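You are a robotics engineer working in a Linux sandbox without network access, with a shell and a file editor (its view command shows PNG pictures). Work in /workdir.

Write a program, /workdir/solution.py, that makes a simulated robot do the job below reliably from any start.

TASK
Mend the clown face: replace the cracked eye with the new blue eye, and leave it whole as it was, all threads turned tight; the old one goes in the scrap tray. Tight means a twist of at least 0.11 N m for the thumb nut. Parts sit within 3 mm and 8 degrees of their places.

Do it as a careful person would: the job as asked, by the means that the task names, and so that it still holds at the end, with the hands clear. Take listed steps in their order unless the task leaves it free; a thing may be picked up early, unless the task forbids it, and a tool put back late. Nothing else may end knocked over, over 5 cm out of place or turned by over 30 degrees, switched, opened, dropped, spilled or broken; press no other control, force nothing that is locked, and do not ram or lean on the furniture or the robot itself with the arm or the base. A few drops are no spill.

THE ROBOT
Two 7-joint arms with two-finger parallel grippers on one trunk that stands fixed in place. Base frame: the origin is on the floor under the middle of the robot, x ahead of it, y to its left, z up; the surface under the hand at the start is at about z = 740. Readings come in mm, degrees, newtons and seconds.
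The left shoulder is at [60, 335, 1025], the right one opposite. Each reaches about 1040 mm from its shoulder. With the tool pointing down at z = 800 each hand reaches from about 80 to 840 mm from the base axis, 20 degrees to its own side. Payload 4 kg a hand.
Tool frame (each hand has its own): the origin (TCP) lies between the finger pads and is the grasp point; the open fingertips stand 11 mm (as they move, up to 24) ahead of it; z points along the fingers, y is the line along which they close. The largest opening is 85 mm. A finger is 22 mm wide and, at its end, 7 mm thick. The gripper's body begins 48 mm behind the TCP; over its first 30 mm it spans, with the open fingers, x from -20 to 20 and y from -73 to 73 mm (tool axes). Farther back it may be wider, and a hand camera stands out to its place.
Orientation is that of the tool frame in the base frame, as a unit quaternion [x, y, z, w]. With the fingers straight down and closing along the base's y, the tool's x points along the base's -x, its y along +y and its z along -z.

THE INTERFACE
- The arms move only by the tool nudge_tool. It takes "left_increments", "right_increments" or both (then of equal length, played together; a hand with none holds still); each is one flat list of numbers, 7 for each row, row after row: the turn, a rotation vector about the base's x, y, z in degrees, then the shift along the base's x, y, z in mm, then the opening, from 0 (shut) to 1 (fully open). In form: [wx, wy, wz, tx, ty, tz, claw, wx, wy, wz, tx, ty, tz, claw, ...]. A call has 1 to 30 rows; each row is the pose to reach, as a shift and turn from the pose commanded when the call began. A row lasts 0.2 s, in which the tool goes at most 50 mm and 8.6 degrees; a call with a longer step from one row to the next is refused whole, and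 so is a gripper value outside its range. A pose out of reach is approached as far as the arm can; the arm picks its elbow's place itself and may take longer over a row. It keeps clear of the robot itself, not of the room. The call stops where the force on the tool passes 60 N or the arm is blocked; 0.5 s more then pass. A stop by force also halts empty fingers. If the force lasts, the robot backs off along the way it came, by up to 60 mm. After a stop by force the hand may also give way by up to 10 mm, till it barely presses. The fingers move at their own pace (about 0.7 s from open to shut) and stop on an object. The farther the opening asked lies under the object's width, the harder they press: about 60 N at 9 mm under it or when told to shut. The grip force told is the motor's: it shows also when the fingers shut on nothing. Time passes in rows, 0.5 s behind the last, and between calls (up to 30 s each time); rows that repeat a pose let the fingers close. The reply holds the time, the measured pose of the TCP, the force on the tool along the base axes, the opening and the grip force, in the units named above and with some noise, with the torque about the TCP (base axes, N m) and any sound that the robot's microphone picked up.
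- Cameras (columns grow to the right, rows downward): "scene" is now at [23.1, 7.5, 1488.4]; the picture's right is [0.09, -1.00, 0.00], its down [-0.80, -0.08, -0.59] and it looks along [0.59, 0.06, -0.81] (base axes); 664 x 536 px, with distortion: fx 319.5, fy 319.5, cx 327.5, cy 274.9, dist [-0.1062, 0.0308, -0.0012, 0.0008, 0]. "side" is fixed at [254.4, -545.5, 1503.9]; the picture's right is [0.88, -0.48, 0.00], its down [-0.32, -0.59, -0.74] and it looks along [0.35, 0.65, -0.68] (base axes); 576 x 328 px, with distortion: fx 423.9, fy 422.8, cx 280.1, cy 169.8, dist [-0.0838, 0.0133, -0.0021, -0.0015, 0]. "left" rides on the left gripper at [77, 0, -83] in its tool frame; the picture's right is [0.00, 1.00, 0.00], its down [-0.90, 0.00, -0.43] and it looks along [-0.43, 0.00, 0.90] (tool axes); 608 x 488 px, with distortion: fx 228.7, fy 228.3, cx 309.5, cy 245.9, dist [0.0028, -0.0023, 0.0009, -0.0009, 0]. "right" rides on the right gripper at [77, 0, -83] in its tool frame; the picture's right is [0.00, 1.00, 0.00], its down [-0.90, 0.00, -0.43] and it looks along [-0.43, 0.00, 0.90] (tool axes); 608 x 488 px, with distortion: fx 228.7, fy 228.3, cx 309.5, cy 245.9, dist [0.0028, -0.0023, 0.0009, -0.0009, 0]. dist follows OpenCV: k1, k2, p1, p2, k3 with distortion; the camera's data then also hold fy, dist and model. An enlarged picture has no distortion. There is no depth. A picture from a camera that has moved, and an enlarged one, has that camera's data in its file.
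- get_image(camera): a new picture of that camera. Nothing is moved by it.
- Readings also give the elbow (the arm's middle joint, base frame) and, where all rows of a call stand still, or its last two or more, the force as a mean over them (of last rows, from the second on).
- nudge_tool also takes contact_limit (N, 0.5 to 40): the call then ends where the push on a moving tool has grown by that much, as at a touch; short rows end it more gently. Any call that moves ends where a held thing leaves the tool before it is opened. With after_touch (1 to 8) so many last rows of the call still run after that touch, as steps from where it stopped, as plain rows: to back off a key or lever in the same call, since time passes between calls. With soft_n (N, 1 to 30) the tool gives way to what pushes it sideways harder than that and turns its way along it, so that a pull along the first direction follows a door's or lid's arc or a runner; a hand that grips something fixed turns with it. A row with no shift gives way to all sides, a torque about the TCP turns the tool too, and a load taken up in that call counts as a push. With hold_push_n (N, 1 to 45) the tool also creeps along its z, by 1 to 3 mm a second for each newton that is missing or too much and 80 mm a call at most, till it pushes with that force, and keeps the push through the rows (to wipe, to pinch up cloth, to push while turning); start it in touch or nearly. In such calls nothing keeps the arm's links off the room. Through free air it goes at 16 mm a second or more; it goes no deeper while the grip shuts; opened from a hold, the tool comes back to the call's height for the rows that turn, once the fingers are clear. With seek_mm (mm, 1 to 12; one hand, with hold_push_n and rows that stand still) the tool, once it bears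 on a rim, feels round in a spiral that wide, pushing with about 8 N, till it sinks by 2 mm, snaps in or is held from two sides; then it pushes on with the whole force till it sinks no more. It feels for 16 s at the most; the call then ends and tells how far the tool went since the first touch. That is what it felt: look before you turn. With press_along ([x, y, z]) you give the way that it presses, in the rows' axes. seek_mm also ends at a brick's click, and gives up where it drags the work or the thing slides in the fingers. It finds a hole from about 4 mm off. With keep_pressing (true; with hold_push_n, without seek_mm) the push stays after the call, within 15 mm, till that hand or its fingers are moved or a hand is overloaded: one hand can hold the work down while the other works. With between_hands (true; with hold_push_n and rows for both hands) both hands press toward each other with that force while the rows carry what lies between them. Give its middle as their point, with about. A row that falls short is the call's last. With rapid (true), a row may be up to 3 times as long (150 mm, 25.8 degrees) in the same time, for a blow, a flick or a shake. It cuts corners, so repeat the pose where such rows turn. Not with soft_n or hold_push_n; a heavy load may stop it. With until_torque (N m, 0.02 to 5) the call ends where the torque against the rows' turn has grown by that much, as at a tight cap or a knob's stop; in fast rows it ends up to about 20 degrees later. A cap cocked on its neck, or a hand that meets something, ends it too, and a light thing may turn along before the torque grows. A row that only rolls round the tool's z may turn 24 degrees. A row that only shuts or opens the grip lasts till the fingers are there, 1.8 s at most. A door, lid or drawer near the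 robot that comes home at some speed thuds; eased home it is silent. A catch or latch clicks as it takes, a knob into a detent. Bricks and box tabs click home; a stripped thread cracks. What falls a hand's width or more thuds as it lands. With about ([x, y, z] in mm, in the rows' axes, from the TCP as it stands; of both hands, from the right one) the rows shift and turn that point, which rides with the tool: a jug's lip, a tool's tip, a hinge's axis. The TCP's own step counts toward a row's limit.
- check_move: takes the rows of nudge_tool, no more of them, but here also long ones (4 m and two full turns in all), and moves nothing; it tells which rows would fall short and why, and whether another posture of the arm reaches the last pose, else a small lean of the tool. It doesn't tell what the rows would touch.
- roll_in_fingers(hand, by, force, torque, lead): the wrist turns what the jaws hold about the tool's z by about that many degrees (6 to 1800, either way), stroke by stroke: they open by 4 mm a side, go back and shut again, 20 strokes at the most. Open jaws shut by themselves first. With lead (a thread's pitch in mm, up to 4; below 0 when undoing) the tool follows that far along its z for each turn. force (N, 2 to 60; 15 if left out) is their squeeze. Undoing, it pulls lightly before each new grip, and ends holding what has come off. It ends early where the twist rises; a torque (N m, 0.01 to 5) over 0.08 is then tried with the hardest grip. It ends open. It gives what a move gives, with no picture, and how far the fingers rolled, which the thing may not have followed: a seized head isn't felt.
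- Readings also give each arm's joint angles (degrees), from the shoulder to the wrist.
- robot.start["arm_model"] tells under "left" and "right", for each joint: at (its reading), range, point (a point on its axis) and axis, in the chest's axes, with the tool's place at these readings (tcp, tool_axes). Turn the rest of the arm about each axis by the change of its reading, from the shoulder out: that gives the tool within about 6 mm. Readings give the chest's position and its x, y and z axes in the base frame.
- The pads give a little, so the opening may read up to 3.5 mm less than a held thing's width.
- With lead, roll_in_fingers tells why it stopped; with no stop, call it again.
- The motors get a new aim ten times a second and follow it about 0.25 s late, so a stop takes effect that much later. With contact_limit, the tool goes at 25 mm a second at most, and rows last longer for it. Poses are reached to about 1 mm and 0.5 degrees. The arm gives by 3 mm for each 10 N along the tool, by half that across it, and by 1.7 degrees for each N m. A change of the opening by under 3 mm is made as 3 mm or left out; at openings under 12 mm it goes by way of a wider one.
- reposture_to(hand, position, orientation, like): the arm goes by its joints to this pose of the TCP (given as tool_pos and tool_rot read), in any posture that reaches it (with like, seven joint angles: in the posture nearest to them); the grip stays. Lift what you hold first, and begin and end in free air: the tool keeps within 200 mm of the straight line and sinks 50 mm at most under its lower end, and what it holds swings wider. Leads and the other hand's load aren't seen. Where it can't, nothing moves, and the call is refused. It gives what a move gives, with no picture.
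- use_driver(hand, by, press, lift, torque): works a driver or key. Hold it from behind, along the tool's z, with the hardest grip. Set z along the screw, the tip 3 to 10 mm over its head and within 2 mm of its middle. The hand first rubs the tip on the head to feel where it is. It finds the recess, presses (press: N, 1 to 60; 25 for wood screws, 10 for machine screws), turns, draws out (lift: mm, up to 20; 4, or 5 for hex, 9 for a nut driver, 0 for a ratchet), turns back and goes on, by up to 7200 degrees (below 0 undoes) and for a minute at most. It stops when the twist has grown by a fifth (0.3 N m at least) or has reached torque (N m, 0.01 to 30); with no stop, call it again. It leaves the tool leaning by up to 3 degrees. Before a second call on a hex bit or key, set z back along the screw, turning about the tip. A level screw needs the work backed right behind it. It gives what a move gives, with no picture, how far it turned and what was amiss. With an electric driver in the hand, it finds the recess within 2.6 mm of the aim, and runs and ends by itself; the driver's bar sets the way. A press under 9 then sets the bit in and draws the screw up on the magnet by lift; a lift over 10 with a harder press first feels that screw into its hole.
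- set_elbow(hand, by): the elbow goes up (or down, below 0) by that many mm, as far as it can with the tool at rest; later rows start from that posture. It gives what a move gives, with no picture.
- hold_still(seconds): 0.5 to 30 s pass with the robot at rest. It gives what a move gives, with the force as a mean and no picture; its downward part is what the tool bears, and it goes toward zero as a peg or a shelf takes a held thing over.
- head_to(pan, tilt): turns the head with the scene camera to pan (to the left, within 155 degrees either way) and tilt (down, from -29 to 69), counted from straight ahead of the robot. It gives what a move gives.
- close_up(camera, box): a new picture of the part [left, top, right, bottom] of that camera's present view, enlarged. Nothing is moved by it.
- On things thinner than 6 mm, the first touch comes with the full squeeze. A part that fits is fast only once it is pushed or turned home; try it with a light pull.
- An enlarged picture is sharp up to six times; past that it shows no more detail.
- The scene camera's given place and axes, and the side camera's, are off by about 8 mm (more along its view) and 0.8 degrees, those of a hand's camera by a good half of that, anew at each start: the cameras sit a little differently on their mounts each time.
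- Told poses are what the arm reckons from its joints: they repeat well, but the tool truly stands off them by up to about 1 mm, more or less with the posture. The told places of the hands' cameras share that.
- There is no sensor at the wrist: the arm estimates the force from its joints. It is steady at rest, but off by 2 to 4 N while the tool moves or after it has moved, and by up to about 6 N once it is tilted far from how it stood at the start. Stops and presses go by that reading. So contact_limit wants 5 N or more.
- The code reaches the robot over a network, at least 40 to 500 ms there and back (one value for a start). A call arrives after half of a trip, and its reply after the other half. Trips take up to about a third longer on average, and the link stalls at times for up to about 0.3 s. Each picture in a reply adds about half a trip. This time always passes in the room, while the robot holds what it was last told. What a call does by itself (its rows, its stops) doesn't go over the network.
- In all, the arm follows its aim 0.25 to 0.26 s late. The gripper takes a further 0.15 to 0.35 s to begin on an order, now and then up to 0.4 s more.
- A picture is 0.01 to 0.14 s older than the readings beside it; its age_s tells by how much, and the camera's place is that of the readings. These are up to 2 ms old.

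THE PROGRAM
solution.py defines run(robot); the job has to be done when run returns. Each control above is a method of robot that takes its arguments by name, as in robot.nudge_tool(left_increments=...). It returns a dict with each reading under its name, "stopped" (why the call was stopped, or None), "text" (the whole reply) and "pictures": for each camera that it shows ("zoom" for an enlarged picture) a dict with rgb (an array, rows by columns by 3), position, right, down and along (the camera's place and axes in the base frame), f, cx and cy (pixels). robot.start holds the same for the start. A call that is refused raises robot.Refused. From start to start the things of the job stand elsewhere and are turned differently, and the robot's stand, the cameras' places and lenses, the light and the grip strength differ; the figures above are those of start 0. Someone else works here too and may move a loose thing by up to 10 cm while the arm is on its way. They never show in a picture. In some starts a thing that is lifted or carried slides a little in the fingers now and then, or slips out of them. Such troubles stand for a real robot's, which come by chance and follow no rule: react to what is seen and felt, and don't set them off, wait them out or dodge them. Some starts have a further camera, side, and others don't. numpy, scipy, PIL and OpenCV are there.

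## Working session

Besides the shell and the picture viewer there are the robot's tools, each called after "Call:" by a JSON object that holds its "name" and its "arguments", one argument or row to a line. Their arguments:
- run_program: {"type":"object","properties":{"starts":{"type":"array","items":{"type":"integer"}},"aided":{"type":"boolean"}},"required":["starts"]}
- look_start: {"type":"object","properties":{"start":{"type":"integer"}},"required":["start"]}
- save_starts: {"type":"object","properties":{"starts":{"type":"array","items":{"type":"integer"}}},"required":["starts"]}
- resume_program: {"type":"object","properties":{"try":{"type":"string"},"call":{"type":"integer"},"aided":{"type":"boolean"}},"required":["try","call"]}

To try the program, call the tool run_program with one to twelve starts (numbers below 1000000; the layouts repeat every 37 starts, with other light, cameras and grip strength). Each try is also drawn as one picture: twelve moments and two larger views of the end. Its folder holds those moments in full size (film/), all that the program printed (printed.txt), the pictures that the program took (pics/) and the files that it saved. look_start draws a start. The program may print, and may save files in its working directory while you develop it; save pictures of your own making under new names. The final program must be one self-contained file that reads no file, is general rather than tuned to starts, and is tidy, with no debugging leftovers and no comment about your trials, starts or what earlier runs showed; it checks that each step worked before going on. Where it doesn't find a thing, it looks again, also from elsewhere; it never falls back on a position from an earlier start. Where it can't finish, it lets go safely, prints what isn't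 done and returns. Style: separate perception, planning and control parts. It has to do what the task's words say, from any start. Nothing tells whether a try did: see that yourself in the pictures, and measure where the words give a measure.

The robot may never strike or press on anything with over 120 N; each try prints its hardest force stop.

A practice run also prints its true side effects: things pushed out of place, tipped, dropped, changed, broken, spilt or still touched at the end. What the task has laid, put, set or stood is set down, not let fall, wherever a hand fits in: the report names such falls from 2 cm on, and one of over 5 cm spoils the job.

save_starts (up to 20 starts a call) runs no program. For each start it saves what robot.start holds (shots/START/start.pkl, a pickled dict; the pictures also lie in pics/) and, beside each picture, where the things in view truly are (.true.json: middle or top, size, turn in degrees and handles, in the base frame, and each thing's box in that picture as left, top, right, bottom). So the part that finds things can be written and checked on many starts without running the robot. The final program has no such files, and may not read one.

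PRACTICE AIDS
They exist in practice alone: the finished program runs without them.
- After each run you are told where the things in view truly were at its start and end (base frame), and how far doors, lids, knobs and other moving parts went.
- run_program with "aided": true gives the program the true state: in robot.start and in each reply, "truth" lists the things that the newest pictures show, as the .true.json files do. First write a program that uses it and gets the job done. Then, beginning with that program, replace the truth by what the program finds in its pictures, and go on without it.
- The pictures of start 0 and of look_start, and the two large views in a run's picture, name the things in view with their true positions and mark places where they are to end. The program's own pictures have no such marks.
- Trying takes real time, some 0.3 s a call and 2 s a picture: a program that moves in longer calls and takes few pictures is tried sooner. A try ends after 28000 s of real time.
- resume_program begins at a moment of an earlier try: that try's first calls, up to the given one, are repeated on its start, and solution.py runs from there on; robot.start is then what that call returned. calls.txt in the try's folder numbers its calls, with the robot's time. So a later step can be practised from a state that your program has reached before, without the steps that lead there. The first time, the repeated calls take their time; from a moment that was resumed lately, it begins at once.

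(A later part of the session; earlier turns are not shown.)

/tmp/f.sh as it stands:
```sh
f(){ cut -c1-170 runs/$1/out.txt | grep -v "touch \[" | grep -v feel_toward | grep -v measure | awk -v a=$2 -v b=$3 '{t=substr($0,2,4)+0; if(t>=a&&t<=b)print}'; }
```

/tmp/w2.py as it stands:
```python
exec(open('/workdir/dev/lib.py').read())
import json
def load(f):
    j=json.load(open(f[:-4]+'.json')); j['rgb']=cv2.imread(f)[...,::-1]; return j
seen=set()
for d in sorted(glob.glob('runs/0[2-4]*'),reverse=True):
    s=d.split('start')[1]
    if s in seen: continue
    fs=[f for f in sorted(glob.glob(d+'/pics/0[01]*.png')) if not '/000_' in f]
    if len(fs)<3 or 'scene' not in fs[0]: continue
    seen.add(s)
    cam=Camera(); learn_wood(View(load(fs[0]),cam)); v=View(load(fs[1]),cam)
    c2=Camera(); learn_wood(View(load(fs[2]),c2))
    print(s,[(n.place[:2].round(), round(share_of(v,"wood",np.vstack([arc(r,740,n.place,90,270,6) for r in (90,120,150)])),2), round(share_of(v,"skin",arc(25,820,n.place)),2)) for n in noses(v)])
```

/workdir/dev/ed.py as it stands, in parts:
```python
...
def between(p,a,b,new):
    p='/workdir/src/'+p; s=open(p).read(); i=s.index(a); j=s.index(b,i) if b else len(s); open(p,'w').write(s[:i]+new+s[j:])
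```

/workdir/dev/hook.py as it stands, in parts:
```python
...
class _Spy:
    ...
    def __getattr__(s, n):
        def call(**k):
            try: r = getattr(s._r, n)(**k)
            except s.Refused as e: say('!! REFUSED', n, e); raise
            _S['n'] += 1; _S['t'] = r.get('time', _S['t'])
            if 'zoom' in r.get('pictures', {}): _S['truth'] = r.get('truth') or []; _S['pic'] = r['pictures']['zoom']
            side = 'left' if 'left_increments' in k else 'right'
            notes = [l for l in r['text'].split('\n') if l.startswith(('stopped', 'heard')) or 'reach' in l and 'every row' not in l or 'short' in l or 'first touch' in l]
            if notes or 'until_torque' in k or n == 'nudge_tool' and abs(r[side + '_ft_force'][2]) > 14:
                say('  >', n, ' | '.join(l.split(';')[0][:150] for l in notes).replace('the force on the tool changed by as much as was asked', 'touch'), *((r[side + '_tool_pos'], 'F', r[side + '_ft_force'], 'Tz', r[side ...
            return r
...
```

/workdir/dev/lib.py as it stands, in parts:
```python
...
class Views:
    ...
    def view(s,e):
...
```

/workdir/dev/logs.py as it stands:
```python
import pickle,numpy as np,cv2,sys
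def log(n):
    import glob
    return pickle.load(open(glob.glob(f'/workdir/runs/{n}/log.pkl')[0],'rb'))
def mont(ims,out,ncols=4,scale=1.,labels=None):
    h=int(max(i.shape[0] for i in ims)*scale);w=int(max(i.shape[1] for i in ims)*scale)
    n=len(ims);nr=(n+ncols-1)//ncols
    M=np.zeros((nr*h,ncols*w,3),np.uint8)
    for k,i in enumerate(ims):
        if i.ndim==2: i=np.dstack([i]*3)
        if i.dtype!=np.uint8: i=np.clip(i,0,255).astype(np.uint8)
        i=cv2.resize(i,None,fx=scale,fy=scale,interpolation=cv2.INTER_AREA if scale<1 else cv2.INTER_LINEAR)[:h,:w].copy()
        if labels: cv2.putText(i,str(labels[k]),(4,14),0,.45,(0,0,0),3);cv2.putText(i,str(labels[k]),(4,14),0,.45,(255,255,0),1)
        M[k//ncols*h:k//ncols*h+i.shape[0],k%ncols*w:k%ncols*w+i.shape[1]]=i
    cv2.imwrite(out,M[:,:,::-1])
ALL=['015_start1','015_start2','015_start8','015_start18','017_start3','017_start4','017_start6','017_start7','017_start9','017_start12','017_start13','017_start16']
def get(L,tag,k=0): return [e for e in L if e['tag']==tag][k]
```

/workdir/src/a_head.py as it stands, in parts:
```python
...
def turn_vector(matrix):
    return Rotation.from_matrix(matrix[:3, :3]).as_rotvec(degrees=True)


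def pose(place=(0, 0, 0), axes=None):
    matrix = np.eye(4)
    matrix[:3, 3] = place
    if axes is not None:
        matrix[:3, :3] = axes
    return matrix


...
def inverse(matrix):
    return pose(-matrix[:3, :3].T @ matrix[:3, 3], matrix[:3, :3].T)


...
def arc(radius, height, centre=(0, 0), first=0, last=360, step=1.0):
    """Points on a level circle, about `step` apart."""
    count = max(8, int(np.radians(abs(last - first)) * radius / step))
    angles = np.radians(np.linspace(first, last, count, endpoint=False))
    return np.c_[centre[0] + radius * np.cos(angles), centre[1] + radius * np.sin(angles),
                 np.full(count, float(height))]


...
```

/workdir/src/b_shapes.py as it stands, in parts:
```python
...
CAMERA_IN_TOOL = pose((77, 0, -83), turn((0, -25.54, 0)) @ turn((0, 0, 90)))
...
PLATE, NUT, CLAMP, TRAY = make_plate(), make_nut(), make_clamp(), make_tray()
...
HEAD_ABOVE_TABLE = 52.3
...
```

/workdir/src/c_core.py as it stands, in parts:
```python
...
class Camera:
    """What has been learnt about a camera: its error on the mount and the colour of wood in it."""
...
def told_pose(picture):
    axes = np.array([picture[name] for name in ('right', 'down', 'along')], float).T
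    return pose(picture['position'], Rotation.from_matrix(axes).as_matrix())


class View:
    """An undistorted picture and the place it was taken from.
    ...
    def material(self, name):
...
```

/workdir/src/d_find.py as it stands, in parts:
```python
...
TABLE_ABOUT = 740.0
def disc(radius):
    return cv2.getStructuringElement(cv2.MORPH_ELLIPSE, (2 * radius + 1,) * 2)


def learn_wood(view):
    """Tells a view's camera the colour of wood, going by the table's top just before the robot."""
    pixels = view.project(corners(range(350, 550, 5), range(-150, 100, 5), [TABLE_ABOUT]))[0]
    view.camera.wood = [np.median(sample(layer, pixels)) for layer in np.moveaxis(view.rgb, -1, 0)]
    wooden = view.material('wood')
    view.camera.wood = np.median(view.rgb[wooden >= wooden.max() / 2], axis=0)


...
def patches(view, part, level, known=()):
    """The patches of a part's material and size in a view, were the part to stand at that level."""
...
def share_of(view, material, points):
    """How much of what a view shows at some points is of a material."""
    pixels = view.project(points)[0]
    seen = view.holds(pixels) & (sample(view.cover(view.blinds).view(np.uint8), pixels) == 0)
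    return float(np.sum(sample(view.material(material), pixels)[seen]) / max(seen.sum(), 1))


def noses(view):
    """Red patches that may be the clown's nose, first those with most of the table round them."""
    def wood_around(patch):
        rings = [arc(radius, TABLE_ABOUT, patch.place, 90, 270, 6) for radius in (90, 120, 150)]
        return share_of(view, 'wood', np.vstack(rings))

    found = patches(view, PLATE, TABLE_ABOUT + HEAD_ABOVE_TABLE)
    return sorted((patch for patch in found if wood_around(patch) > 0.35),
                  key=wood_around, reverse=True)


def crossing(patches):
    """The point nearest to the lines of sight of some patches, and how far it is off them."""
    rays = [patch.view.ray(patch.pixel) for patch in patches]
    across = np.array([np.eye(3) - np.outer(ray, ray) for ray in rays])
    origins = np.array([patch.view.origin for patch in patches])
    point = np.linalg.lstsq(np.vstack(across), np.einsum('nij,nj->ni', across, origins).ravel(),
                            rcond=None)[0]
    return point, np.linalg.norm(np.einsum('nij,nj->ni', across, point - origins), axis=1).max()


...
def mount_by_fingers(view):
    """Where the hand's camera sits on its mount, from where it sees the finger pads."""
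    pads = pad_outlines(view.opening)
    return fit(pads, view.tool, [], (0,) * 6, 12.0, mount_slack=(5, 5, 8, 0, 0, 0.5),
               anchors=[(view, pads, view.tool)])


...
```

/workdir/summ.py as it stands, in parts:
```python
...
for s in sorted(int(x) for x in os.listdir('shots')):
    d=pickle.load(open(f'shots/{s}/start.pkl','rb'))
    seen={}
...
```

```bash
cd /workdir && python3 - <<'E'
exec(open('/workdir/dev/ed.py').read())
between('d_find.py', 'def noses(view):', 'def crossing(', '''def noses(view):
    """Red patches that may be the clown's nose: first the near ones amid skin and bare table."""
    def wood_around(patch):
        rings = [arc(radius, TABLE_ABOUT, patch.place, 90, 270, 6) for radius in (90, 120, 150)]
        return share_of(view, 'wood', np.vstack(rings))

    def doubt(patch):
        skin_around = share_of(view, 'skin', arc(25, patch.place[2] - 15, patch.place))
        return np.linalg.norm(patch.place[:2]) / 300 - wood_around(patch) - skin_around

    found = patches(view, PLATE, TABLE_ABOUT + HEAD_ABOVE_TABLE)
    return sorted((patch for patch in found if wood_around(patch) > 0.35), key=doubt)


''')
E
python3 /tmp/w2.py | sed 's/array//g' | cut -c1-75 | awk 'NF>7' | head -40; ./build.sh hook; rm -f out.txt; awk 'length>100' src/*.py; grep -h "slid face plate" -r runs/041_*/out.txt | head -1; . /tmp/f.sh; f 041_start56 560 700; f 041_start82 60 100;  f 041_start92 270 620 | grep -v "first_in\|refine" | head -90
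```

```text
90 [(([620., -63.]), 0.84, 0.63), (([ 784., -114.]), 0.52, 0.79)]
89 [(([608.,  57.]), 0.99, 0.74), (([766., -27.]), 0.61, 0.72), (([817., 36
88 [(([611.,  94.]), 0.94, 0.73), (([451., 358.]), 0.95, 0.29), (([866.,  4
86 [(([644.,  96.]), 0.91, 0.71), (([852., 393.]), 0.36, 0.35)]
78 [(([593.,  39.]), 0.88, 0.76), (([802.,  10.]), 0.6, 0.82)]
76 [(([650., -64.]), 1.0, 0.77), (([490., 478.]), 0.73, 0.19)]
56 [(([666., -63.]), 0.8, 0.7), (([501., 494.]), 0.62, 0.27)]
54 [(([643., -15.]), 0.97, 0.7), (([829., -26.]), 0.6, 0.75)]
53 [(([604., -57.]), 0.84, 0.8), (([ 764., -107.]), 0.6, 0.75)]
50 [(([ 659., -120.]), 0.95, 0.62), (([ 853., -105.]), 0.6, 0.77)]
48 [(([651.,  43.]), 0.87, 0.55), (([822.,  61.]), 0.61, 0.76)]
46 [(([590., -19.]), 0.93, 0.75), (([ 673., -164.]), 0.69, 0.87), (([734., 
44 [(([654.,  33.]), 1.0, 0.68), (([879.,  36.]), 0.63, 0.77)]
42 [(([607., -68.]), 0.89, 0.67), (([789., -98.]), 0.55, 0.78)]
40 [(([656.,  -7.]), 0.86, 0.64), (([876.,  31.]), 0.64, 0.78)]
38 [(([651.,  72.]), 0.95, 0.72), (([860., 370.]), 0.35, 0.45)]
9 [(([610., -12.]), 0.92, 0.7), (([756., -14.]), 0.58, 0.74)]
8 [(([655., -18.]), 0.97, 0.71), (([889., -38.]), 0.66, 0.79)]
5 [(([585., -73.]), 0.89, 0.78), (([ 769., -102.]), 0.62, 0.77)]
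3 [(([661.,  -4.]), 0.86, 0.73), (([884.,  32.]), 0.64, 0.81)]
15 [(([592.,  44.]), 1.0, 0.74), (([750., -43.]), 0.56, 0.75)]
12 [(([658.,  76.]), 0.92, 0.7), (([911.,  41.]), 0.7, 0.77), (([862., 382.
11 [(([647.,  32.]), 0.86, 0.68), (([817.,  46.]), 0.61, 0.79)]
10 [(([638., -28.]), 0.87, 0.72), (([ 752., -245.]), 1.0, 0.82), (([ 853., 
1 [(([640.,  83.]), 0.94, 0.71), (([890.,  75.]), 0.73, 0.76), (([830., 381
7 [(([649.,  45.]), 1.0, 0.72), (([814., -99.]), 0.79, 0.82), (([875.,  49.
4 [(([587.,  40.]), 0.87, 0.78), (([ 683., -119.]), 0.76, 0.84), (([792.,  
14 [(([600.,  81.]), 0.94, 0.69), (([852.,  29.]), 0.75, 0.76)]
13 [(([ 636., -125.]), 0.94, 0.74), (([ 824., -111.]), 0.61, 0.72)]
18 [(([726.,  92.]), 0.91, 0.5), (([934., 401.]), 0.35, 0.54)]
2079 solution.py
[ 567 c301]     > nudge_tool  [628.5, -61.6, 828.8] F [-0.4, -0.5, 1.5] Tz 0.14 o 18.8 g 41.6 yaw -38.0
[ 577 c305]     > nudge_tool  [628.5, -61.6, 828.6] F [0.1, 0.6, 2.4] Tz -0.09 o 18.4 g 41.9 yaw -37.9
[ 588 c309]     > nudge_tool  [628.8, -61.9, 828.2] F [-1.3, 0.3, 0.9] Tz 0.09 o 18.8 g 40.3 yaw -37.3
[ 594 c313]     > nudge_tool stopped in row 3 (right hand): the torque grew by the amount asked [628.5, -68.0, 828.7] F [-0.1, 0.2, 1.0] Tz -0.26 o 17.6 g 39.5 yaw 33.4
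[ 599 c317]     > nudge_tool stopped in row 3 (right hand): the torque grew by the amount asked [628.6, -68.1, 829.3] F [-0.2, 2.1, 1.7] Tz -0.24 o 17.6 g 41.0 yaw 33.8
[ 604 c321]     > nudge_tool stopped in row 3 (right hand): the torque grew by the amount asked [627.9, -68.4, 829.1] F [0.1, 0.3, 1.5] Tz -0.14 o 17.6 g 40.3 yaw 34.0
[ 609 c325]     > nudge_tool stopped in row 3 (right hand): the torque grew by the amount asked [628.8, -67.6, 829.2] F [0.5, 0.3, 1.2] Tz -0.07 o 17.6 g 40.5 yaw 33.2
[ 610 c327] fit_plate 
[ 610 c327]  bring face plate Seat
[ 610 c328]   = first_in_reach  Plan(0.01 P[645.4 -65.1 853.2][ 0. -0.  0.]) 
[ 610 c328]   take face plate P[-7.9  0.  59. ][-0. -0.  0.]
[ 616 c332]    = refine face plate Fit(0.09 P[ 615.5 -226.4  740.5] h4.3 t0.0) err[50.9  9.7  0.8] yaw-90.0 tilt0
[ 616 c332]    !! SETBACK the face plate is not where it should be
[ 616 c332] recover 
[ 618 c334] fit_plate 
[ 618 c334]  bring face plate Seat
[ 618 c334]   search face plate
[ 621 c337]    examine (face plate face plate) [ 559.87 -235.43  749.52]
[ 628 c343]     = recognise face plate Fit(0.83 P[ 563.8 -236.3  740.9] h1.3 t0.9) err[-1.   0.1  1.2] yaw-90.0 tilt0
[ 628 c343]    = examine  face plate 
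[ 628 c343]   = search  face plate 
[ 628 c344]   = first_in_reach  Plan(0.13 P[645.4 -65.1 853.2][ 0. -0.  0.]) 
[ 628 c344]   take face plate P[-7.9  0.  59. ][-0. -0.  0.]
[ 636 c347]    = refine face plate Fit(0.89 P[ 564.  -236.   740.9] h1.7 t0.9) err[-0.9  0.3  1.2] yaw-90.0 tilt0
[ 638 c349]    = refine face plate Fit(0.77 P[ 563.8 -236.6  740.9] h1.4 t0.9) err[-1.  -0.2  1.2] yaw-90.0 tilt0
[ 640 c351]    = take_hold face plate Hold(0.80 pinch[-0.05  0.17 15.76] swing0.2) err[-0.8 -0.5  1.2] yaw-90.0 tilt0
[ 640 c351]   put Seat
[ 640 c352]    = first_in_reach  Plan(0.03 P[645.4 -65.3 855. ][ 1. -0. -0.]) 
[ 646 c356]    = check_hold  Hold(0.80 pinch[-0.05  0.17 15.76] swing0.2) err[-1.1 -0.3  1.3] yaw-91.0 tilt1 same
[ 652 c358]    = lower  0.32 
[ 655 c361]    = refine face plate Fit(0.82 P[653.6 -65.3 794.2] h-1.0 t0.0) err[-1.  -0.4  1.5] yaw-91.0 tilt0
[ 662 c366]    > nudge_tool  [646.1, -64.5, 869.3] F [-4.6, -1.2, 14.9] Tz -0.04 o 0.0 g 33.9 yaw 0.3
[ 663 c367]    > nudge_tool  [646.1, -64.4, 869.2] F [-6.0, -2.0, 18.9] Tz -0.05 o 0.0 g 33.5 yaw 0.2
[ 664 c368]    > nudge_tool  [646.1, -64.3, 869.2] F [-7.4, -2.7, 22.9] Tz -0.04 o 0.0 g 34.3 yaw 0.2
[ 665 c369]    > nudge_tool  [646.1, -64.3, 869.0] F [-7.6, -2.4, 26.6] Tz -0.06 o 0.0 g 33.5 yaw 0.2
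[ 666 c370]    > nudge_tool  [646.2, -64.5, 868.8] F [-8.9, -3.5, 30.1] Tz -0.03 o 0.0 g 34.1 yaw 0.2
[ 667 c371]    > nudge_tool heard: snap [645.1, -65.1, 868.1] F [-12.1, -5.6, 33.4] Tz -0.03 o 0.0 g 33.6 yaw 0.2
[ 668 c372] check_scrap 
[ 668 c372]  look_at_tray 
[ 672 c375]   = refine scrap tray Fit(0.78 P[ 519.9 -111.1  740.5] h50.1 t0.0) err[-1.1 -1.1  0.5] yaw50.0 tilt0
[ 672 c376]  = refine cracked eye Fit(0.94 P[ 518.  -109.6  744.5] h50.0 t0.0) err[-1.  -0.6  0.5] yaw-38.0 tilt0
[ 672 c376]  bring cracked eye Scrap
[ 679 c378] end
[  61 c50]  examine (new eye) [760.74 -31.86 758.1 ]
[  67 c56]   = recognise new eye Fit(0.96 P[763.  -31.7 740.1] h0.0 t0.0) err[-0.  -0.7  0.1] yaw-134.0 tilt0
[  67 c56]  = examine  new eye 
[  67 c56] = search  new eye 
[  67 c56] bring face plate Parking
[  67 c57]  = first_in_reach  Plan(-1.45 P[ 646.6 -175.3  799.1][ 0. -0.  0.]) 
[  67 c57]  take face plate P[-7.9  0.  59. ][-0. -0.  0.]
[  73 c60]   = refine face plate Fit(0.82 P[654.9 -15.4 792.4] h0.1 t0.0) err[ 0.3 -0.4  0.7] yaw-90.0 tilt0
[  76 c62]   = refine face plate Fit(0.74 P[654.9 -15.4 792.4] h-0.3 t0.0) err[ 0.3 -0.4  0.7] yaw-90.0 tilt0
[  78 c64]   = take_hold face plate Hold(0.72 pinch[-0.57 -0.11 15.82] swing0.5) err[ 0.3 -0.3  0.7] yaw-90.0 tilt0
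[  82 c66]     > nudge_tool heard: pop [646.9, -14.7, 890.1] F [-0.1, -1.0, -0.4] Tz -0.07 o 18.9 g 50.0 yaw 0.0
[  82 c66]  put Parking
[  82 c67]   = first_in_reach  Plan(-1.38 P[ 646.2 -175.1  800.9][ 1. -0. -0.]) 
[  86 c70]   = check_hold  Hold(0.92 pinch[-0.54 -0.15 16.07] swing2.7) err[ 0.6 -0.5  0.7] yaw-89.0 tilt1
[  86 c71]   = first_in_reach  Plan(-1.22 P[ 646.9 -174.9  801.2][ 1. -3. -1.]) 
[  92 c74]   = lower  0.03 
[  95 c77]   = refine face plate Fit(0.88 P[ 655.  -174.5  740.1] h1.1 t0.0) err[ 0.4 -0.4  0.4] yaw-89.0 tilt0
[  95 c77] look_inside 
[ 276 c121] bring thumb nut Parking
[ 276 c122]  take thumb nut P[ 0.   0.  26.4][ 0. -0.  0.]
[ 288 c130]   = take_hold thumb nut Hold(0.90 pinch[ 0.54  0.05 16.41] swing-0.1) err[ 0.   1.  -0.2] yaw-147.0 tilt0
[ 291 c132]  put Parking
[ 293 c135]     > nudge_tool stopped in row 1 (left hand): the held thing left the tool [685.3, 90.2, 854.2] F [-0.7, -0.5, 0.3] Tz -0.02 o 0.0 g 51.5 yaw 0.1
[ 293 c135]   !! SETBACK the part slipped out of the fingers
[ 293 c135] recover 
[ 299 c140] undo 
[ 346 c153] bring thumb nut Parking
[ 346 c154]  take thumb nut P[ 0.   0.  26.4][ 0. -0.  0.]
[ 357 c162]   = take_hold thumb nut Hold(0.90 pinch[ 0.62  0.06 17.01] swing0.1) err[ 0.6  0.9 -0.4] yaw-158.0 tilt0
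[ 360 c164]  put Parking
[ 364 c167]     > nudge_tool stopped in row 6 (left hand): the held thing left the tool [702.0, 181.5, 808.9] F [-1.1, 1.4, 0.8] Tz 0.07 o 0.0 g 50.9 yaw 0.5
[ 364 c167]   !! SETBACK the part slipped out of the fingers
[ 364 c167] recover 
[ 367 c169] search thumb nut
[ 369 c171]  examine (thumb nut) [682.25 239.89 745.52]
[ 377 c177]   = recognise thumb nut Fit(0.84 P[682.8 240.9 750. ][-0.  0.  0.]) err[-0.4  0.9 -0.2] yaw117.0 tilt180
[ 377 c177]  = examine  thumb nut 
[ 377 c177] = search  thumb nut 
[ 377 c177] bring thumb nut Parking
[ 377 c177] bring eye clamp Parking
[ 377 c178]  take eye clamp P[ 2.   0.  26.2][ 0. -0.  0.]
[ 389 c185]   = take_hold eye clamp Hold(0.90 pinch[-0.13  0.05 17.38] swing-0.2) err[-0.3  1.1 -1. ] yaw-90.0 tilt0
[ 393 c187]  put Parking
[ 399 c192]   = check_hold  Hold(0.90 pinch[-0.13  0.05 17.38] swing-0.2) err[ 0.5  1.3 -0.7] yaw-90.0 tilt0 same
[ 403 c194]   = lower  -0.20 
[ 406 c197] bring cracked eye Scrap
[ 406 c198]  take cracked eye P[ 0.   0.  39.7][60. -0.  0.]
[ 418 c205]   = take_hold cracked eye Hold(0.87 pinch[ 0.68 -0.   16.1 ] swing-0.2) err[ 0.2  0.9 -0.2] yaw-90.0 tilt0
[ 420 c207]  look_at_tray 
[ 426 c211]  put Scrap
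[ 428 c214]   = check_hold  Hold(0.87 pinch[ 0.68 -0.   16.1 ] swing-0.2) err[-0.2  1.  -0.4] yaw-148.0 tilt0 same
[ 434 c216]   = lower  0.27 
[ 437 c219] bring new eye Seat
[ 437 c220]  take new eye P[-1.7  0.  39.6][0. 6. 0.]
[ 447 c227]   = take_hold new eye Hold(0.85 pinch[ 0.02 -0.02 15.99] swing-6.0) err[ 0.6  0.8 -0.5] yaw84.0 tilt0
[ 447 c227]  put Seat
[ 453 c232]   = check_hold  Hold(0.85 pinch[ 0.02 -0.02 15.99] swing-6.0) err[ 0.6  0.7 -1.1] yaw144.0 tilt0 same
[ 458 c234]   = lower  -0.33 
[ 461 c238] bring good eye Seat
[ 461 c238] bring eye clamp Seat
[ 461 c239]  take eye clamp P[ 2.   0.  26.2][ 0. -0.  0.]
[ 472 c246]   = take_hold eye clamp Hold(0.94 pinch[-0.15  0.09 16.98] swing-0.0) err[ 0.5  0.5 -1. ] yaw-91.0 tilt0
[ 472 c246]  put Seat
[ 478 c251]   = check_hold  Hold(0.85 pinch[ 0.08 -0.09 16.9 ] swing-0.6) err[-0.3  0.5  0. ] yaw-94.0 tilt1
[ 487 c255]   = lower  -0.02 
[ 490 c258] fit_nut 
[ 490 c258]  bring thumb nut Parking
[ 490 c258]  bring thumb nut Seat
[ 490 c259]   take thumb nut P[ 15.1   2.7 -14.1] h10.0 t45.0
[ 502 c266]    = take_hold thumb nut Hold(0.76 pinch[ 6.62  0.4  27.29] swing135.0) err[-2.   1.6 -1.2] yaw108.0 tilt180
[ 502 c266]   put Parking
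[ 507 c269]      > nudge_tool stopped in row 14 (left hand): the held thing left the tool [679.8, 230.0, 815.1] F [-0.2, 0.6, 2.0] Tz -0.06 o 0.0 g 51.2 yaw 67.0
[ 507 c269]    !! SETBACK the part slipped out of the fingers
[ 507 c269] recover 
[ 510 c271] fit_nut 
[ 510 c271]  bring thumb nut Parking
[ 510 c271]   search thumb nut
[ 514 c274]    examine (thumb nut) [660.62 195.3  745.52]
[ 522 c280]     = recognise thumb nut Fit(0.86 P[661.  196.6 739.5] h0.0 t0.0) err[ 0.1  0.6 -0.2] yaw123.0 tilt0
[ 522 c280]    = examine  thumb nut 
[ 522 c280]   = search  thumb nut 
[ 522 c280]  bring thumb nut Seat
[ 522 c281]   take thumb nut P[ 0.   0.  26.4][ 0. -0.  0.]
[ 534 c288]    = take_hold thumb nut Hold(0.96 pinch[ 0.4   0.08 16.45] swing-0.3) err[-0.1  1.  -1.2] yaw110.0 tilt1
[ 534 c288]   put Seat
[ 537 c290]      > nudge_tool stopped in row 2 (left hand): the held thing left the tool [661.4, 196.6, 806.1] F [-0.9, 0.0, 1.4] Tz -0.07 o 0.0 g 49.4 yaw 0.0
[ 537 c290]    !! SETBACK the part slipped out of the fingers
[ 537 c290] recover 
[ 540 c292] fit_nut 
[ 540 c292]  bring thumb nut Parking
[ 540 c292]   search thumb nut
[ 542 c294]    examine (thumb nut) [647.64 196.54 745.52]
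[ 550 c300]     = recognise thumb nut Fit(0.75 P[652.5 196.7 748.2] h174.1 t90.0) err[-0.8  1.3 -0.9] yaw84.0 tilt90
[ 550 c300]    = examine  thumb nut 
[ 550 c300]   = search  thumb nut 
[ 550 c300]  bring thumb nut Seat
[ 550 c301]   take thumb nut P[-17.1   0.   22.7][ 0. 55.  0.]
[ 565 c309]    = take_hold thumb nut Hold(0.91 pinch[ 1.14 -0.05 22.76] swing-55.0) err[ 1.1  1.5 -0.9] yaw84.0 tilt90
[ 565 c309]   put Seat
[ 576 c315]    = check_hold  Hold(0.91 pinch[ 1.14 -0.05 22.76] swing-55.0) err[ 2.2  1.7 -0.6] yaw-67.0 tilt3 same
[ 582 c318]    = lower  -0.60 
[ 585 c322]   take thumb nut P[ 0.   0.  26.4][ 0. -0.  0.]
[ 598 c330]    = take_hold thumb nut Hold(0.94 pinch[ 0.22  0.06 17.82] swing-0.1) err[0.1 1.  0.6] yaw-67.0 tilt0
[ 601 c332]   put Seat
[ 603 c335]    = check_hold  Hold(0.94 pinch[ 0.22  0.06 17.82] swing-0.1) err[ 0.5  1.  -0.5] yaw-67.0 tilt0 same
[ 607 c337]    = lower  -0.25 
[ 610 c340]  run_down 
```

Call:
{"name": "save_starts", "arguments": {
  "starts": [111,112,113,114,115,116,117,118,119,120,121,122,123,124,125,126,127,128,129,130]
}}

```text
shots/111: start.pkl, pics/000_scene.true.json, pics/000_right.true.json, pics/000_left.true.json, pics/000_side.true.json
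shots/112: start.pkl, pics/000_scene.true.json, pics/000_right.true.json, pics/000_left.true.json, pics/000_side.true.json
shots/113: start.pkl, pics/000_scene.true.json, pics/000_right.true.json, pics/000_left.true.json, pics/000_side.true.json
shots/114: start.pkl, pics/000_scene.true.json, pics/000_right.true.json, pics/000_left.true.json, pics/000_side.true.json
shots/115: start.pkl, pics/000_scene.true.json, pics/000_right.true.json, pics/000_left.true.json, pics/000_side.true.json
shots/116: start.pkl, pics/000_scene.true.json, pics/000_right.true.json, pics/000_left.true.json, pics/000_side.true.json
shots/117: start.pkl, pics/000_scene.true.json, pics/000_right.true.json, pics/000_left.true.json, pics/000_side.true.json
shots/118: start.pkl, pics/000_scene.true.json, pics/000_right.true.json, pics/000_left.true.json, pics/000_side.true.json
shots/119: start.pkl, pics/000_scene.true.json, pics/000_right.true.json, pics/000_left.true.json, pics/000_side.true.json
shots/120: start.pkl, pics/000_scene.true.json, pics/000_right.true.json, pics/000_left.true.json, pics/000_side.true.json
shots/121: start.pkl, pics/000_scene.true.json, pics/000_right.true.json, pics/000_left.true.json, pics/000_side.true.json
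shots/122: start.pkl, pics/000_scene.true.json, pics/000_right.true.json, pics/000_left.true.json, pics/000_side.true.json
shots/123: start.pkl, pics/000_scene.true.json, pics/000_right.true.json, pics/000_left.true.json, pics/000_side.true.json
shots/124: start.pkl, pics/000_scene.true.json, pics/000_right.true.json, pics/000_left.true.json, pics/000_side.true.json
shots/125: start.pkl, pics/000_scene.true.json, pics/000_right.true.json, pics/000_left.true.json, pics/000_side.true.json
shots/126: start.pkl, pics/000_scene.true.json, pics/000_right.true.json, pics/000_left.true.json, pics/000_side.true.json
shots/127: start.pkl, pics/000_scene.true.json, pics/000_right.true.json, pics/000_left.true.json, pics/000_side.true.json
shots/128: start.pkl, pics/000_scene.true.json, pics/000_right.true.json, pics/000_left.true.json, pics/000_side.true.json
shots/129: start.pkl, pics/000_scene.true.json, pics/000_right.true.json, pics/000_left.true.json, pics/000_side.true.json
shots/130: start.pkl, pics/000_scene.true.json, pics/000_right.true.json, pics/000_left.true.json, pics/000_side.true.json
```

```bash
cd /workdir && ls shots | wc -l && grep -n "learn_wood\|take_posture" src/*.py && wc -l solution.py && ls runs | tail -3
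```

```text
40
src/d_find.py:12:def learn_wood(view):
src/f_arm.py:91:    def take_posture(self, joints):
src/f_arm.py:122:        learn_wood(View(picture, self.camera))
src/g_job.py:331:            arm.take_posture(REST_JOINTS)
2079 solution.py
041_start90
041_start91
041_start92
```

Call:
{"name": "save_starts", "arguments": {
  "starts": [148,149,150,151,152,153,154,155,156,157,158,159,160,161,162,163,164,165,166,167]
}}

```text
shots/148: start.pkl, pics/000_scene.true.json, pics/000_right.true.json, pics/000_left.true.json, pics/000_side.true.json
shots/149: start.pkl, pics/000_scene.true.json, pics/000_right.true.json, pics/000_left.true.json, pics/000_side.true.json
shots/150: start.pkl, pics/000_scene.true.json, pics/000_right.true.json, pics/000_left.true.json, pics/000_side.true.json
shots/151: start.pkl, pics/000_scene.true.json, pics/000_right.true.json, pics/000_left.true.json, pics/000_side.true.json
shots/152: start.pkl, pics/000_scene.true.json, pics/000_right.true.json, pics/000_left.true.json, pics/000_side.true.json
shots/153: start.pkl, pics/000_scene.true.json, pics/000_right.true.json, pics/000_left.true.json, pics/000_side.true.json
shots/154: start.pkl, pics/000_scene.true.json, pics/000_right.true.json, pics/000_left.true.json, pics/000_side.true.json
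shots/155: start.pkl, pics/000_scene.true.json, pics/000_right.true.json, pics/000_left.true.json, pics/000_side.true.json
shots/156: start.pkl, pics/000_scene.true.json, pics/000_right.true.json, pics/000_left.true.json, pics/000_side.true.json
shots/157: start.pkl, pics/000_scene.true.json, pics/000_right.true.json, pics/000_left.true.json, pics/000_side.true.json
shots/158: start.pkl, pics/000_scene.true.json, pics/000_right.true.json, pics/000_left.true.json, pics/000_side.true.json
shots/159: start.pkl, pics/000_scene.true.json, pics/000_right.true.json, pics/000_left.true.json, pics/000_side.true.json
shots/160: start.pkl, pics/000_scene.true.json, pics/000_right.true.json, pics/000_left.true.json, pics/000_side.true.json
shots/161: start.pkl, pics/000_scene.true.json, pics/000_right.true.json, pics/000_left.true.json, pics/000_side.true.json
shots/162: start.pkl, pics/000_scene.true.json, pics/000_right.true.json, pics/000_left.true.json, pics/000_side.true.json
shots/163: start.pkl, pics/000_scene.true.json, pics/000_right.true.json, pics/000_left.true.json, pics/000_side.true.json
shots/164: start.pkl, pics/000_scene.true.json, pics/000_right.true.json, pics/000_left.true.json, pics/000_side.true.json
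shots/165: start.pkl, pics/000_scene.true.json, pics/000_right.true.json, pics/000_left.true.json, pics/000_side.true.json
shots/166: start.pkl, pics/000_scene.true.json, pics/000_right.true.json, pics/000_left.true.json, pics/000_side.true.json
shots/167: start.pkl, pics/000_scene.true.json, pics/000_right.true.json, pics/000_left.true.json, pics/000_side.true.json
```

Call:
{"name": "save_starts", "arguments": {
  "starts": [185,186,187,188,189,190,191,192,193,194,195,196,197,198,199,200,201,202,203,204]
}}

```text
shots/185: start.pkl, pics/000_scene.true.json, pics/000_right.true.json, pics/000_left.true.json, pics/000_side.true.json
shots/186: start.pkl, pics/000_scene.true.json, pics/000_right.true.json, pics/000_left.true.json, pics/000_side.true.json
shots/187: start.pkl, pics/000_scene.true.json, pics/000_right.true.json, pics/000_left.true.json, pics/000_side.true.json
shots/188: start.pkl, pics/000_scene.true.json, pics/000_right.true.json, pics/000_left.true.json, pics/000_side.true.json
shots/189: start.pkl, pics/000_scene.true.json, pics/000_right.true.json, pics/000_left.true.json, pics/000_side.true.json
shots/190: start.pkl, pics/000_scene.true.json, pics/000_right.true.json, pics/000_left.true.json, pics/000_side.true.json
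shots/191: start.pkl, pics/000_scene.true.json, pics/000_right.true.json, pics/000_left.true.json, pics/000_side.true.json
shots/192: start.pkl, pics/000_scene.true.json, pics/000_right.true.json, pics/000_left.true.json, pics/000_side.true.json
shots/193: start.pkl, pics/000_scene.true.json, pics/000_right.true.json, pics/000_left.true.json, pics/000_side.true.json
shots/194: start.pkl, pics/000_scene.true.json, pics/000_right.true.json, pics/000_left.true.json, pics/000_side.true.json
shots/195: start.pkl, pics/000_scene.true.json, pics/000_right.true.json, pics/000_left.true.json, pics/000_side.true.json
shots/196: start.pkl, pics/000_scene.true.json, pics/000_right.true.json, pics/000_left.true.json, pics/000_side.true.json
shots/197: start.pkl, pics/000_scene.true.json, pics/000_right.true.json, pics/000_left.true.json, pics/000_side.true.json
shots/198: start.pkl, pics/000_scene.true.json, pics/000_right.true.json, pics/000_left.true.json, pics/000_side.true.json
shots/199: start.pkl, pics/000_scene.true.json, pics/000_right.true.json, pics/000_left.true.json, pics/000_side.true.json
shots/200: start.pkl, pics/000_scene.true.json, pics/000_right.true.json, pics/000_left.true.json, pics/000_side.true.json
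shots/201: start.pkl, pics/000_scene.true.json, pics/000_right.true.json, pics/000_left.true.json, pics/000_side.true.json
shots/202: start.pkl, pics/000_scene.true.json, pics/000_right.true.json, pics/000_left.true.json, pics/000_side.true.json
shots/203: start.pkl, pics/000_scene.true.json, pics/000_right.true.json, pics/000_left.true.json, pics/000_side.true.json
shots/204: start.pkl, pics/000_scene.true.json, pics/000_right.true.json, pics/000_left.true.json, pics/000_side.true.json
```

Call:
{"name": "save_starts", "arguments": {
  "starts": [222,223,224,225,226,227,228,229,230,231,232,233,234,235,236,237,238,239,240,241]
}}

```text
shots/222: start.pkl, pics/000_scene.true.json, pics/000_right.true.json, pics/000_left.true.json, pics/000_side.true.json
shots/223: start.pkl, pics/000_scene.true.json, pics/000_right.true.json, pics/000_left.true.json, pics/000_side.true.json
shots/224: start.pkl, pics/000_scene.true.json, pics/000_right.true.json, pics/000_left.true.json, pics/000_side.true.json
shots/225: start.pkl, pics/000_scene.true.json, pics/000_right.true.json, pics/000_left.true.json, pics/000_side.true.json
shots/226: start.pkl, pics/000_scene.true.json, pics/000_right.true.json, pics/000_left.true.json, pics/000_side.true.json
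shots/227: start.pkl, pics/000_scene.true.json, pics/000_right.true.json, pics/000_left.true.json, pics/000_side.true.json
shots/228: start.pkl, pics/000_scene.true.json, pics/000_right.true.json, pics/000_left.true.json, pics/000_side.true.json
shots/229: start.pkl, pics/000_scene.true.json, pics/000_right.true.json, pics/000_left.true.json, pics/000_side.true.json
shots/230: start.pkl, pics/000_scene.true.json, pics/000_right.true.json, pics/000_left.true.json, pics/000_side.true.json
shots/231: start.pkl, pics/000_scene.true.json, pics/000_right.true.json, pics/000_left.true.json, pics/000_side.true.json
shots/232: start.pkl, pics/000_scene.true.json, pics/000_right.true.json, pics/000_left.true.json, pics/000_side.true.json
shots/233: start.pkl, pics/000_scene.true.json, pics/000_right.true.json, pics/000_left.true.json, pics/000_side.true.json
shots/234: start.pkl, pics/000_scene.true.json, pics/000_right.true.json, pics/000_left.true.json, pics/000_side.true.json
shots/235: start.pkl, pics/000_scene.true.json, pics/000_right.true.json, pics/000_left.true.json, pics/000_side.true.json
shots/236: start.pkl, pics/000_scene.true.json, pics/000_right.true.json, pics/000_left.true.json, pics/000_side.true.json
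shots/237: start.pkl, pics/000_scene.true.json, pics/000_right.true.json, pics/000_left.true.json, pics/000_side.true.json
shots/238: start.pkl, pics/000_scene.true.json, pics/000_right.true.json, pics/000_left.true.json, pics/000_side.true.json
shots/239: start.pkl, pics/000_scene.true.json, pics/000_right.true.json, pics/000_left.true.json, pics/000_side.true.json
shots/240: start.pkl, pics/000_scene.true.json, pics/000_right.true.json, pics/000_left.true.json, pics/000_side.true.json
shots/241: start.pkl, pics/000_scene.true.json, pics/000_right.true.json, pics/000_left.true.json, pics/000_side.true.json
```

```bash
cd /workdir && cat > /tmp/ext.py <<'E'
exec(open('/workdir/dev/lib.py').read())
import json
rows=[]
for d in sorted(glob.glob('shots/*'),key=lambda d:int(d[6:])):
    s=int(d[6:]); st=pickle.load(open(d+'/start.pkl','rb'))
    T=[t for f in glob.glob(d+'/pics/*.true.json') for t in (lambda j: j if isinstance(j,list) else j.get('things',[]))(json.load(open(f)))]
    fp=[t for t in T if t['name']=='face plate']
    if not fp: print('no plate',s); continue
    side='left' if fp[0]['centre'][1]>0 else 'right'
    p=st['pictures'][side]; cam=Camera(); v=View(p,cam); learn_wood(v); w=cam.wood
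    v=View(p,cam); m=cv2.erode((v.material('wood')>.5).view(np.uint8),disc(4))>0
    g=v.rgb[...,1]; noise=np.std((g-cv2.GaussianBlur(g,(0,0),1.0))[m])/w[1]*100
    gx=np.hypot(cv2.Sobel(g,cv2.CV_32F,1,0),cv2.Sobel(g,cv2.CV_32F,0,1)); gb=cv2.GaussianBlur(g,(0,0),2); gy=np.hypot(cv2.Sobel(gb,cv2.CV_32F,1,0),cv2.Sobel(gb,cv2.CV_32F,0,1))
    sharp=np.percentile(gx,99.7)/np.percentile(gy,99.7)
    black=np.median(v.rgb[-20:,280:330],axis=(0,1))[1]
    c2=Camera(); learn_wood(View(st['pictures']['scene'],c2)); ws=c2.wood
    J=st[side+'_joint angles']
    rows.append((s,side=='left',w[1],np.log(w[0]/w[1]),np.log(w[1]/w[2]),noise,sharp,p['f'],black,ws[1],np.log(ws[0]/ws[1]),np.log(ws[1]/ws[2]),J[6],w[0]))
R=np.array(rows,float); names='s left bright rg gb noise sharp f black sbright srg sgb j7 red'.split()
for k in range(2,len(names)):
    o=np.argsort(R[:,k]); print(names[k],'med %.2f'%np.median(R[:,k]),'lo',[(int(R[i,0]),round(float(R[i,k]),2)) for i in o[:4]],'hi',[(int(R[i,0]),round(float(R[i,k]),2)) for i in o[-4:]])
E
python3 /tmp/ext.py
```

```text
bright med 159.00 lo [(149, 112.0), (119, 117.0), (111, 118.0), (15, 124.0)] hi [(123, 188.0), (9, 189.0), (161, 194.0), (234, 194.0)]
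rg med 0.15 lo [(198, 0.05), (156, 0.09), (5, 0.09), (153, 0.09)] hi [(115, 0.23), (0, 0.23), (124, 0.23), (151, 0.24)]
gb med 0.29 lo [(198, 0.18), (119, 0.21), (5, 0.22), (156, 0.22)] hi [(15, 0.38), (195, 0.38), (151, 0.39), (159, 0.39)]
noise med 1.07 lo [(230, 0.59), (193, 0.6), (0, 0.6), (227, 0.6)] hi [(203, 1.75), (118, 1.82), (192, 1.86), (149, 2.09)]
sharp med 2.26 lo [(230, 1.69), (201, 1.74), (189, 1.76), (159, 1.77)] hi [(151, 2.71), (198, 2.73), (127, 2.73), (187, 2.76)]
f med 228.70 lo [(0, 228.7), (1, 228.7), (2, 228.7), (3, 228.7)] hi [(238, 228.7), (239, 228.7), (240, 228.7), (241, 228.7)]
black med 20.00 lo [(111, 11.0), (149, 12.0), (119, 13.0), (1, 13.0)] hi [(127, 28.0), (12, 29.0), (235, 139.5), (187, 154.0)]
sbright med 155.50 lo [(12, 118.0), (240, 120.0), (120, 122.0), (151, 124.0)] hi [(163, 184.0), (186, 189.0), (0, 191.0), (196, 192.0)]
srg med 0.15 lo [(198, -0.01), (148, 0.06), (125, 0.08), (7, 0.08)] hi [(155, 0.22), (232, 0.23), (151, 0.24), (192, 0.37)]
sgb med 0.30 lo [(198, 0.14), (111, 0.22), (234, 0.22), (119, 0.23)] hi [(190, 0.38), (18, 0.39), (15, 0.39), (192, 0.46)]
j7 med 144.35 lo [(162, -151.6), (129, 122.1), (191, 125.7), (161, 130.5)] hi [(236, 161.6), (4, 161.9), (223, 163.6), (6, 163.7)]
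red med 186.00 lo [(149, 130.0), (119, 131.0), (111, 138.0), (129, 145.0)] hi [(123, 221.0), (18, 222.0), (234, 226.0), (161, 236.0)]
```

```bash
cd /workdir && python3 - <<'E'
exec(open('/workdir/dev/lib.py').read())
ims=[]
for s in (187,235,149,192):
    st=pickle.load(open(f'shots/{s}/start.pkl','rb'))
    for c in ('left','right','scene'):
        p=st['pictures'][c]; im=cv2.resize(np.ascontiguousarray(p['rgb']),(400,320),interpolation=cv2.INTER_AREA); cv2.putText(im,f'{s} {c}',(4,16),0,.6,(255,0,0),2); ims.append(im)
        if c!='scene':
            tool=pose(st[c+'_tool_pos'],Rotation.from_quat(st[c+'_tool_rot']).as_matrix()); m=inverse(tool)@told_pose(p)
            print(s,c,p['rgb'].shape,p['f'],p['cx'],p['cy'],m[:3,3],m[:3,2],st[c+'_opening'])
cv2.imwrite('/tmp/m.png',np.vstack([np.hstack(ims[i:i+3]) for i in range(0,len(ims),3)])[...,::-1])
E
```

```text
187 left (488, 608, 3) 228.7 309.5 245.9 [ 76.9   -0.25 -82.9 ] [-0.43 -0.    0.9 ] 85.1
187 right (488, 608, 3) 228.7 309.5 245.9 [ 75.73   0.8  -83.55] [-0.43 -0.    0.9 ] 85.1
235 left (488, 608, 3) 228.7 309.5 245.9 [ 77.    -0.09 -83.  ] [-0.43 -0.    0.9 ] 85.3
235 right (488, 608, 3) 228.7 309.5 245.9 [ 77.33  -1.1  -83.35] [-0.43 -0.    0.9 ] 85.3
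149 left (488, 608, 3) 228.7 309.5 245.9 [ 77.1   -0.05 -82.8 ] [-0.43  0.    0.9 ] 85.3
149 right (488, 608, 3) 228.7 309.5 245.9 [ 76.2    0.67 -83.4 ] [-0.43  0.    0.9 ] 85.3
192 left (488, 608, 3) 228.7 309.5 245.9 [ 76.8   -0.25 -83.1 ] [-0.43 -0.    0.9 ] 85.1
192 right (488, 608, 3) 228.7 309.5 245.9 [ 77.2   1.5 -83.2] [-0.43 -0.    0.9 ] 85.1
```

View /tmp/m.png

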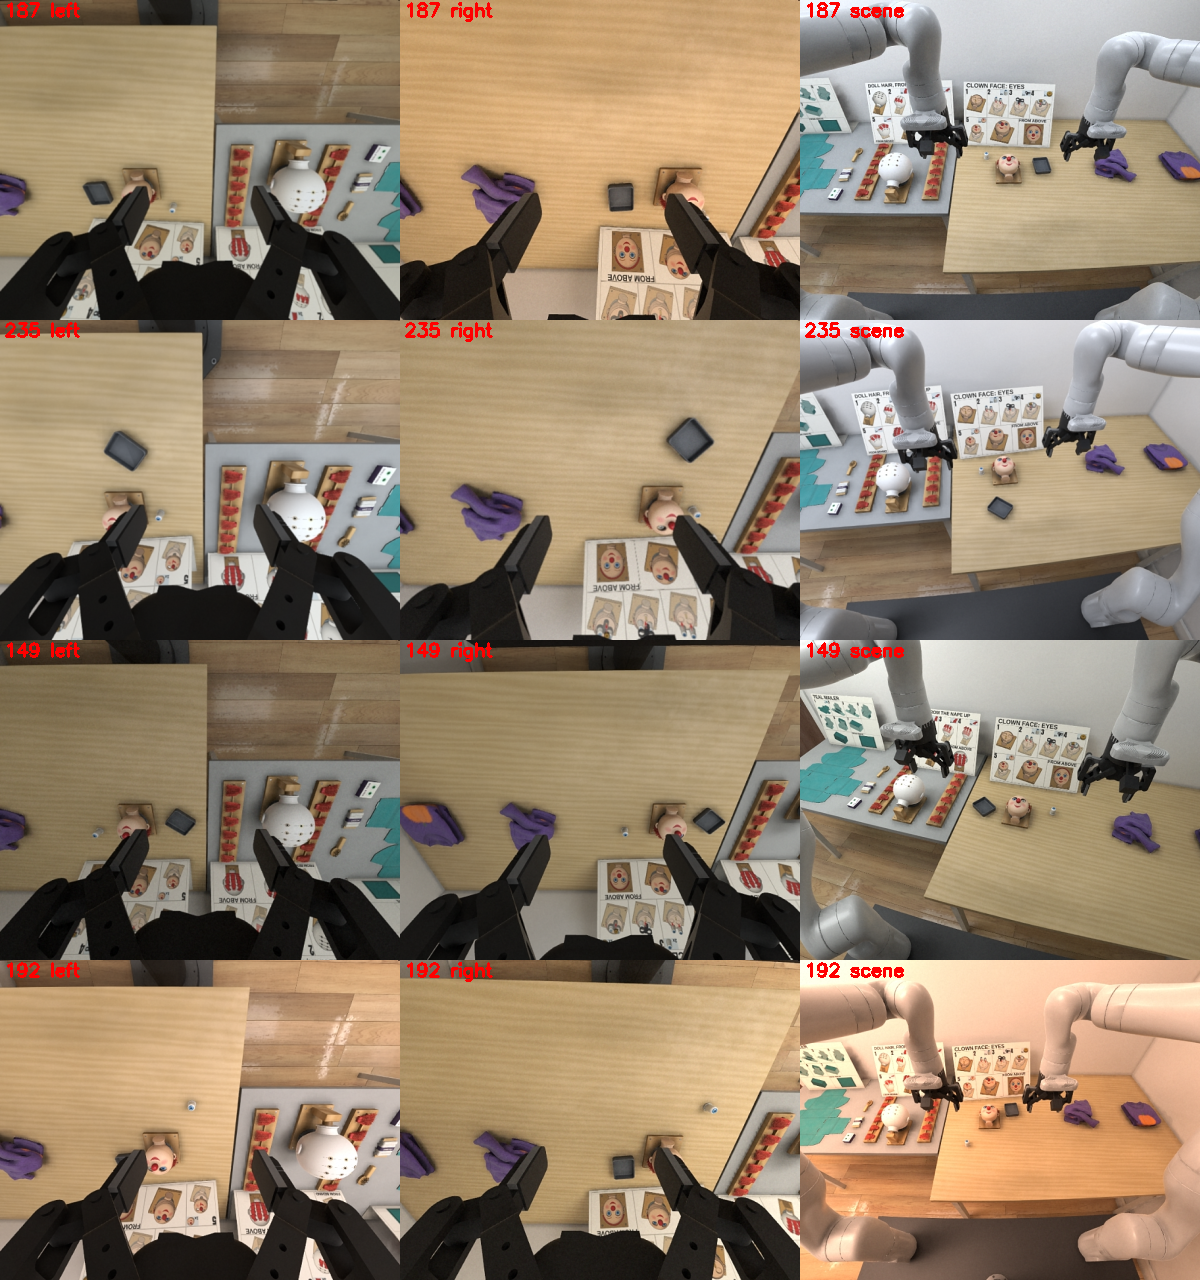

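```bash
cd /workdir && cat > /tmp/mt.py <<'E'
exec(open('/workdir/dev/lib.py').read())
from multiprocessing import Pool
def one(d):
    s=int(d[6:]); st=pickle.load(open(d+'/start.pkl','rb')); out=[]
    for side in ('left','right'):
        p=st['pictures'][side]; cam=Camera(); learn_wood(View(p,cam))
        v=View(p,cam,(told_pose(p)@inverse(CAMERA_IN_TOOL))[:3,3],st[side+'_opening'])
        f=mount_by_fingers(v); out.append((s,side,f.score,f.mount[:3,3],turn_vector(f.mount)))
    return out
R=sum(Pool(8).map(one,glob.glob('shots/*')),[])
M=np.array([r[3] for r in R]); print(M.mean(0),M.std(0),np.percentile([r[2] for r in R],[0,5,25,50]))
for r in sorted(R,key=lambda r:r[2])[:10]: print('low',*r)
for r in sorted(R,key=lambda r:-np.linalg.norm(r[3]))[:12]: print('far',*r)
E
OMP_NUM_THREADS=1 python3 /tmp/mt.py
```

```text
[0.08 0.21 1.26] [2.94 2.98 5.33] [0.81 0.86 0.92 0.96]
low 17 right 0.8064516129032258 [ 3.81 -0.16 -3.19] [ 0.    0.   -0.35]
low 18 right 0.8098159509202454 [-3.74 -1.43  4.71] [ 0.    0.   -0.13]
low 203 right 0.8181818181818182 [-0.87 -2.18 -6.45] [ 0.    0.   -0.03]
low 197 right 0.8269230769230769 [3.92 2.31 0.59] [0.   0.   0.18]
low 160 right 0.8291139240506329 [-0.91  1.01 -0.95] [0.   0.   0.27]
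low 237 right 0.84472049689441 [1.17 1.88 2.93] [0.   0.   0.29]
low 120 left 0.8481012658227848 [-2.14  3.05  2.19] [0.   0.   0.17]
low 196 right 0.8516129032258064 [-0.16  0.46 -2.36] [0.   0.   0.14]
low 155 right 0.85625 [ 2.05 -4.31 -1.69] [0.   0.   0.14]
low 6 left 0.8598726114649682 [-1.79  5.57  2.83] [0.   0.   0.14]
far 187 right 0.8875739644970414 [ 0.36  0.61 16.83] [ 0.    0.   -0.27]
far 235 right 0.9941176470588236 [-5.99 -1.13 14.94] [0.   0.   0.07]
far 165 left 0.9526627218934911 [-3.77  0.16 14.26] [ 0.    0.   -0.13]
far 240 right 0.8988095238095238 [ 0.53  0.85 14.39] [0.   0.   0.02]
far 7 right 0.9058823529411765 [-0.74 -4.42 11.59] [ 0.    0.   -0.13]
far 2 left 0.9518072289156626 [ 1.29  1.22 11.76] [ 0.    0.   -0.07]
far 115 left 0.9746835443037974 [-10.62  -3.61   2.31] [ 0.    0.   -0.38]
far 16 right 0.9668874172185431 [-6.72 -4.53 -8.05] [ 0.   0.  -0.1]
far 123 right 0.8986486486486487 [ 8.44  1.21 -7.61] [ 0.    0.   -0.17]
far 201 left 0.9617834394904459 [-6.76  5.72  6.66] [ 0.    0.   -0.21]
far 120 right 0.9246575342465754 [  4.47   1.56 -10.02] [ 0.    0.   -0.01]
far 129 left 0.9704142011834319 [-3.42 -4.54  9.41] [ 0.   0.  -0.1]
```

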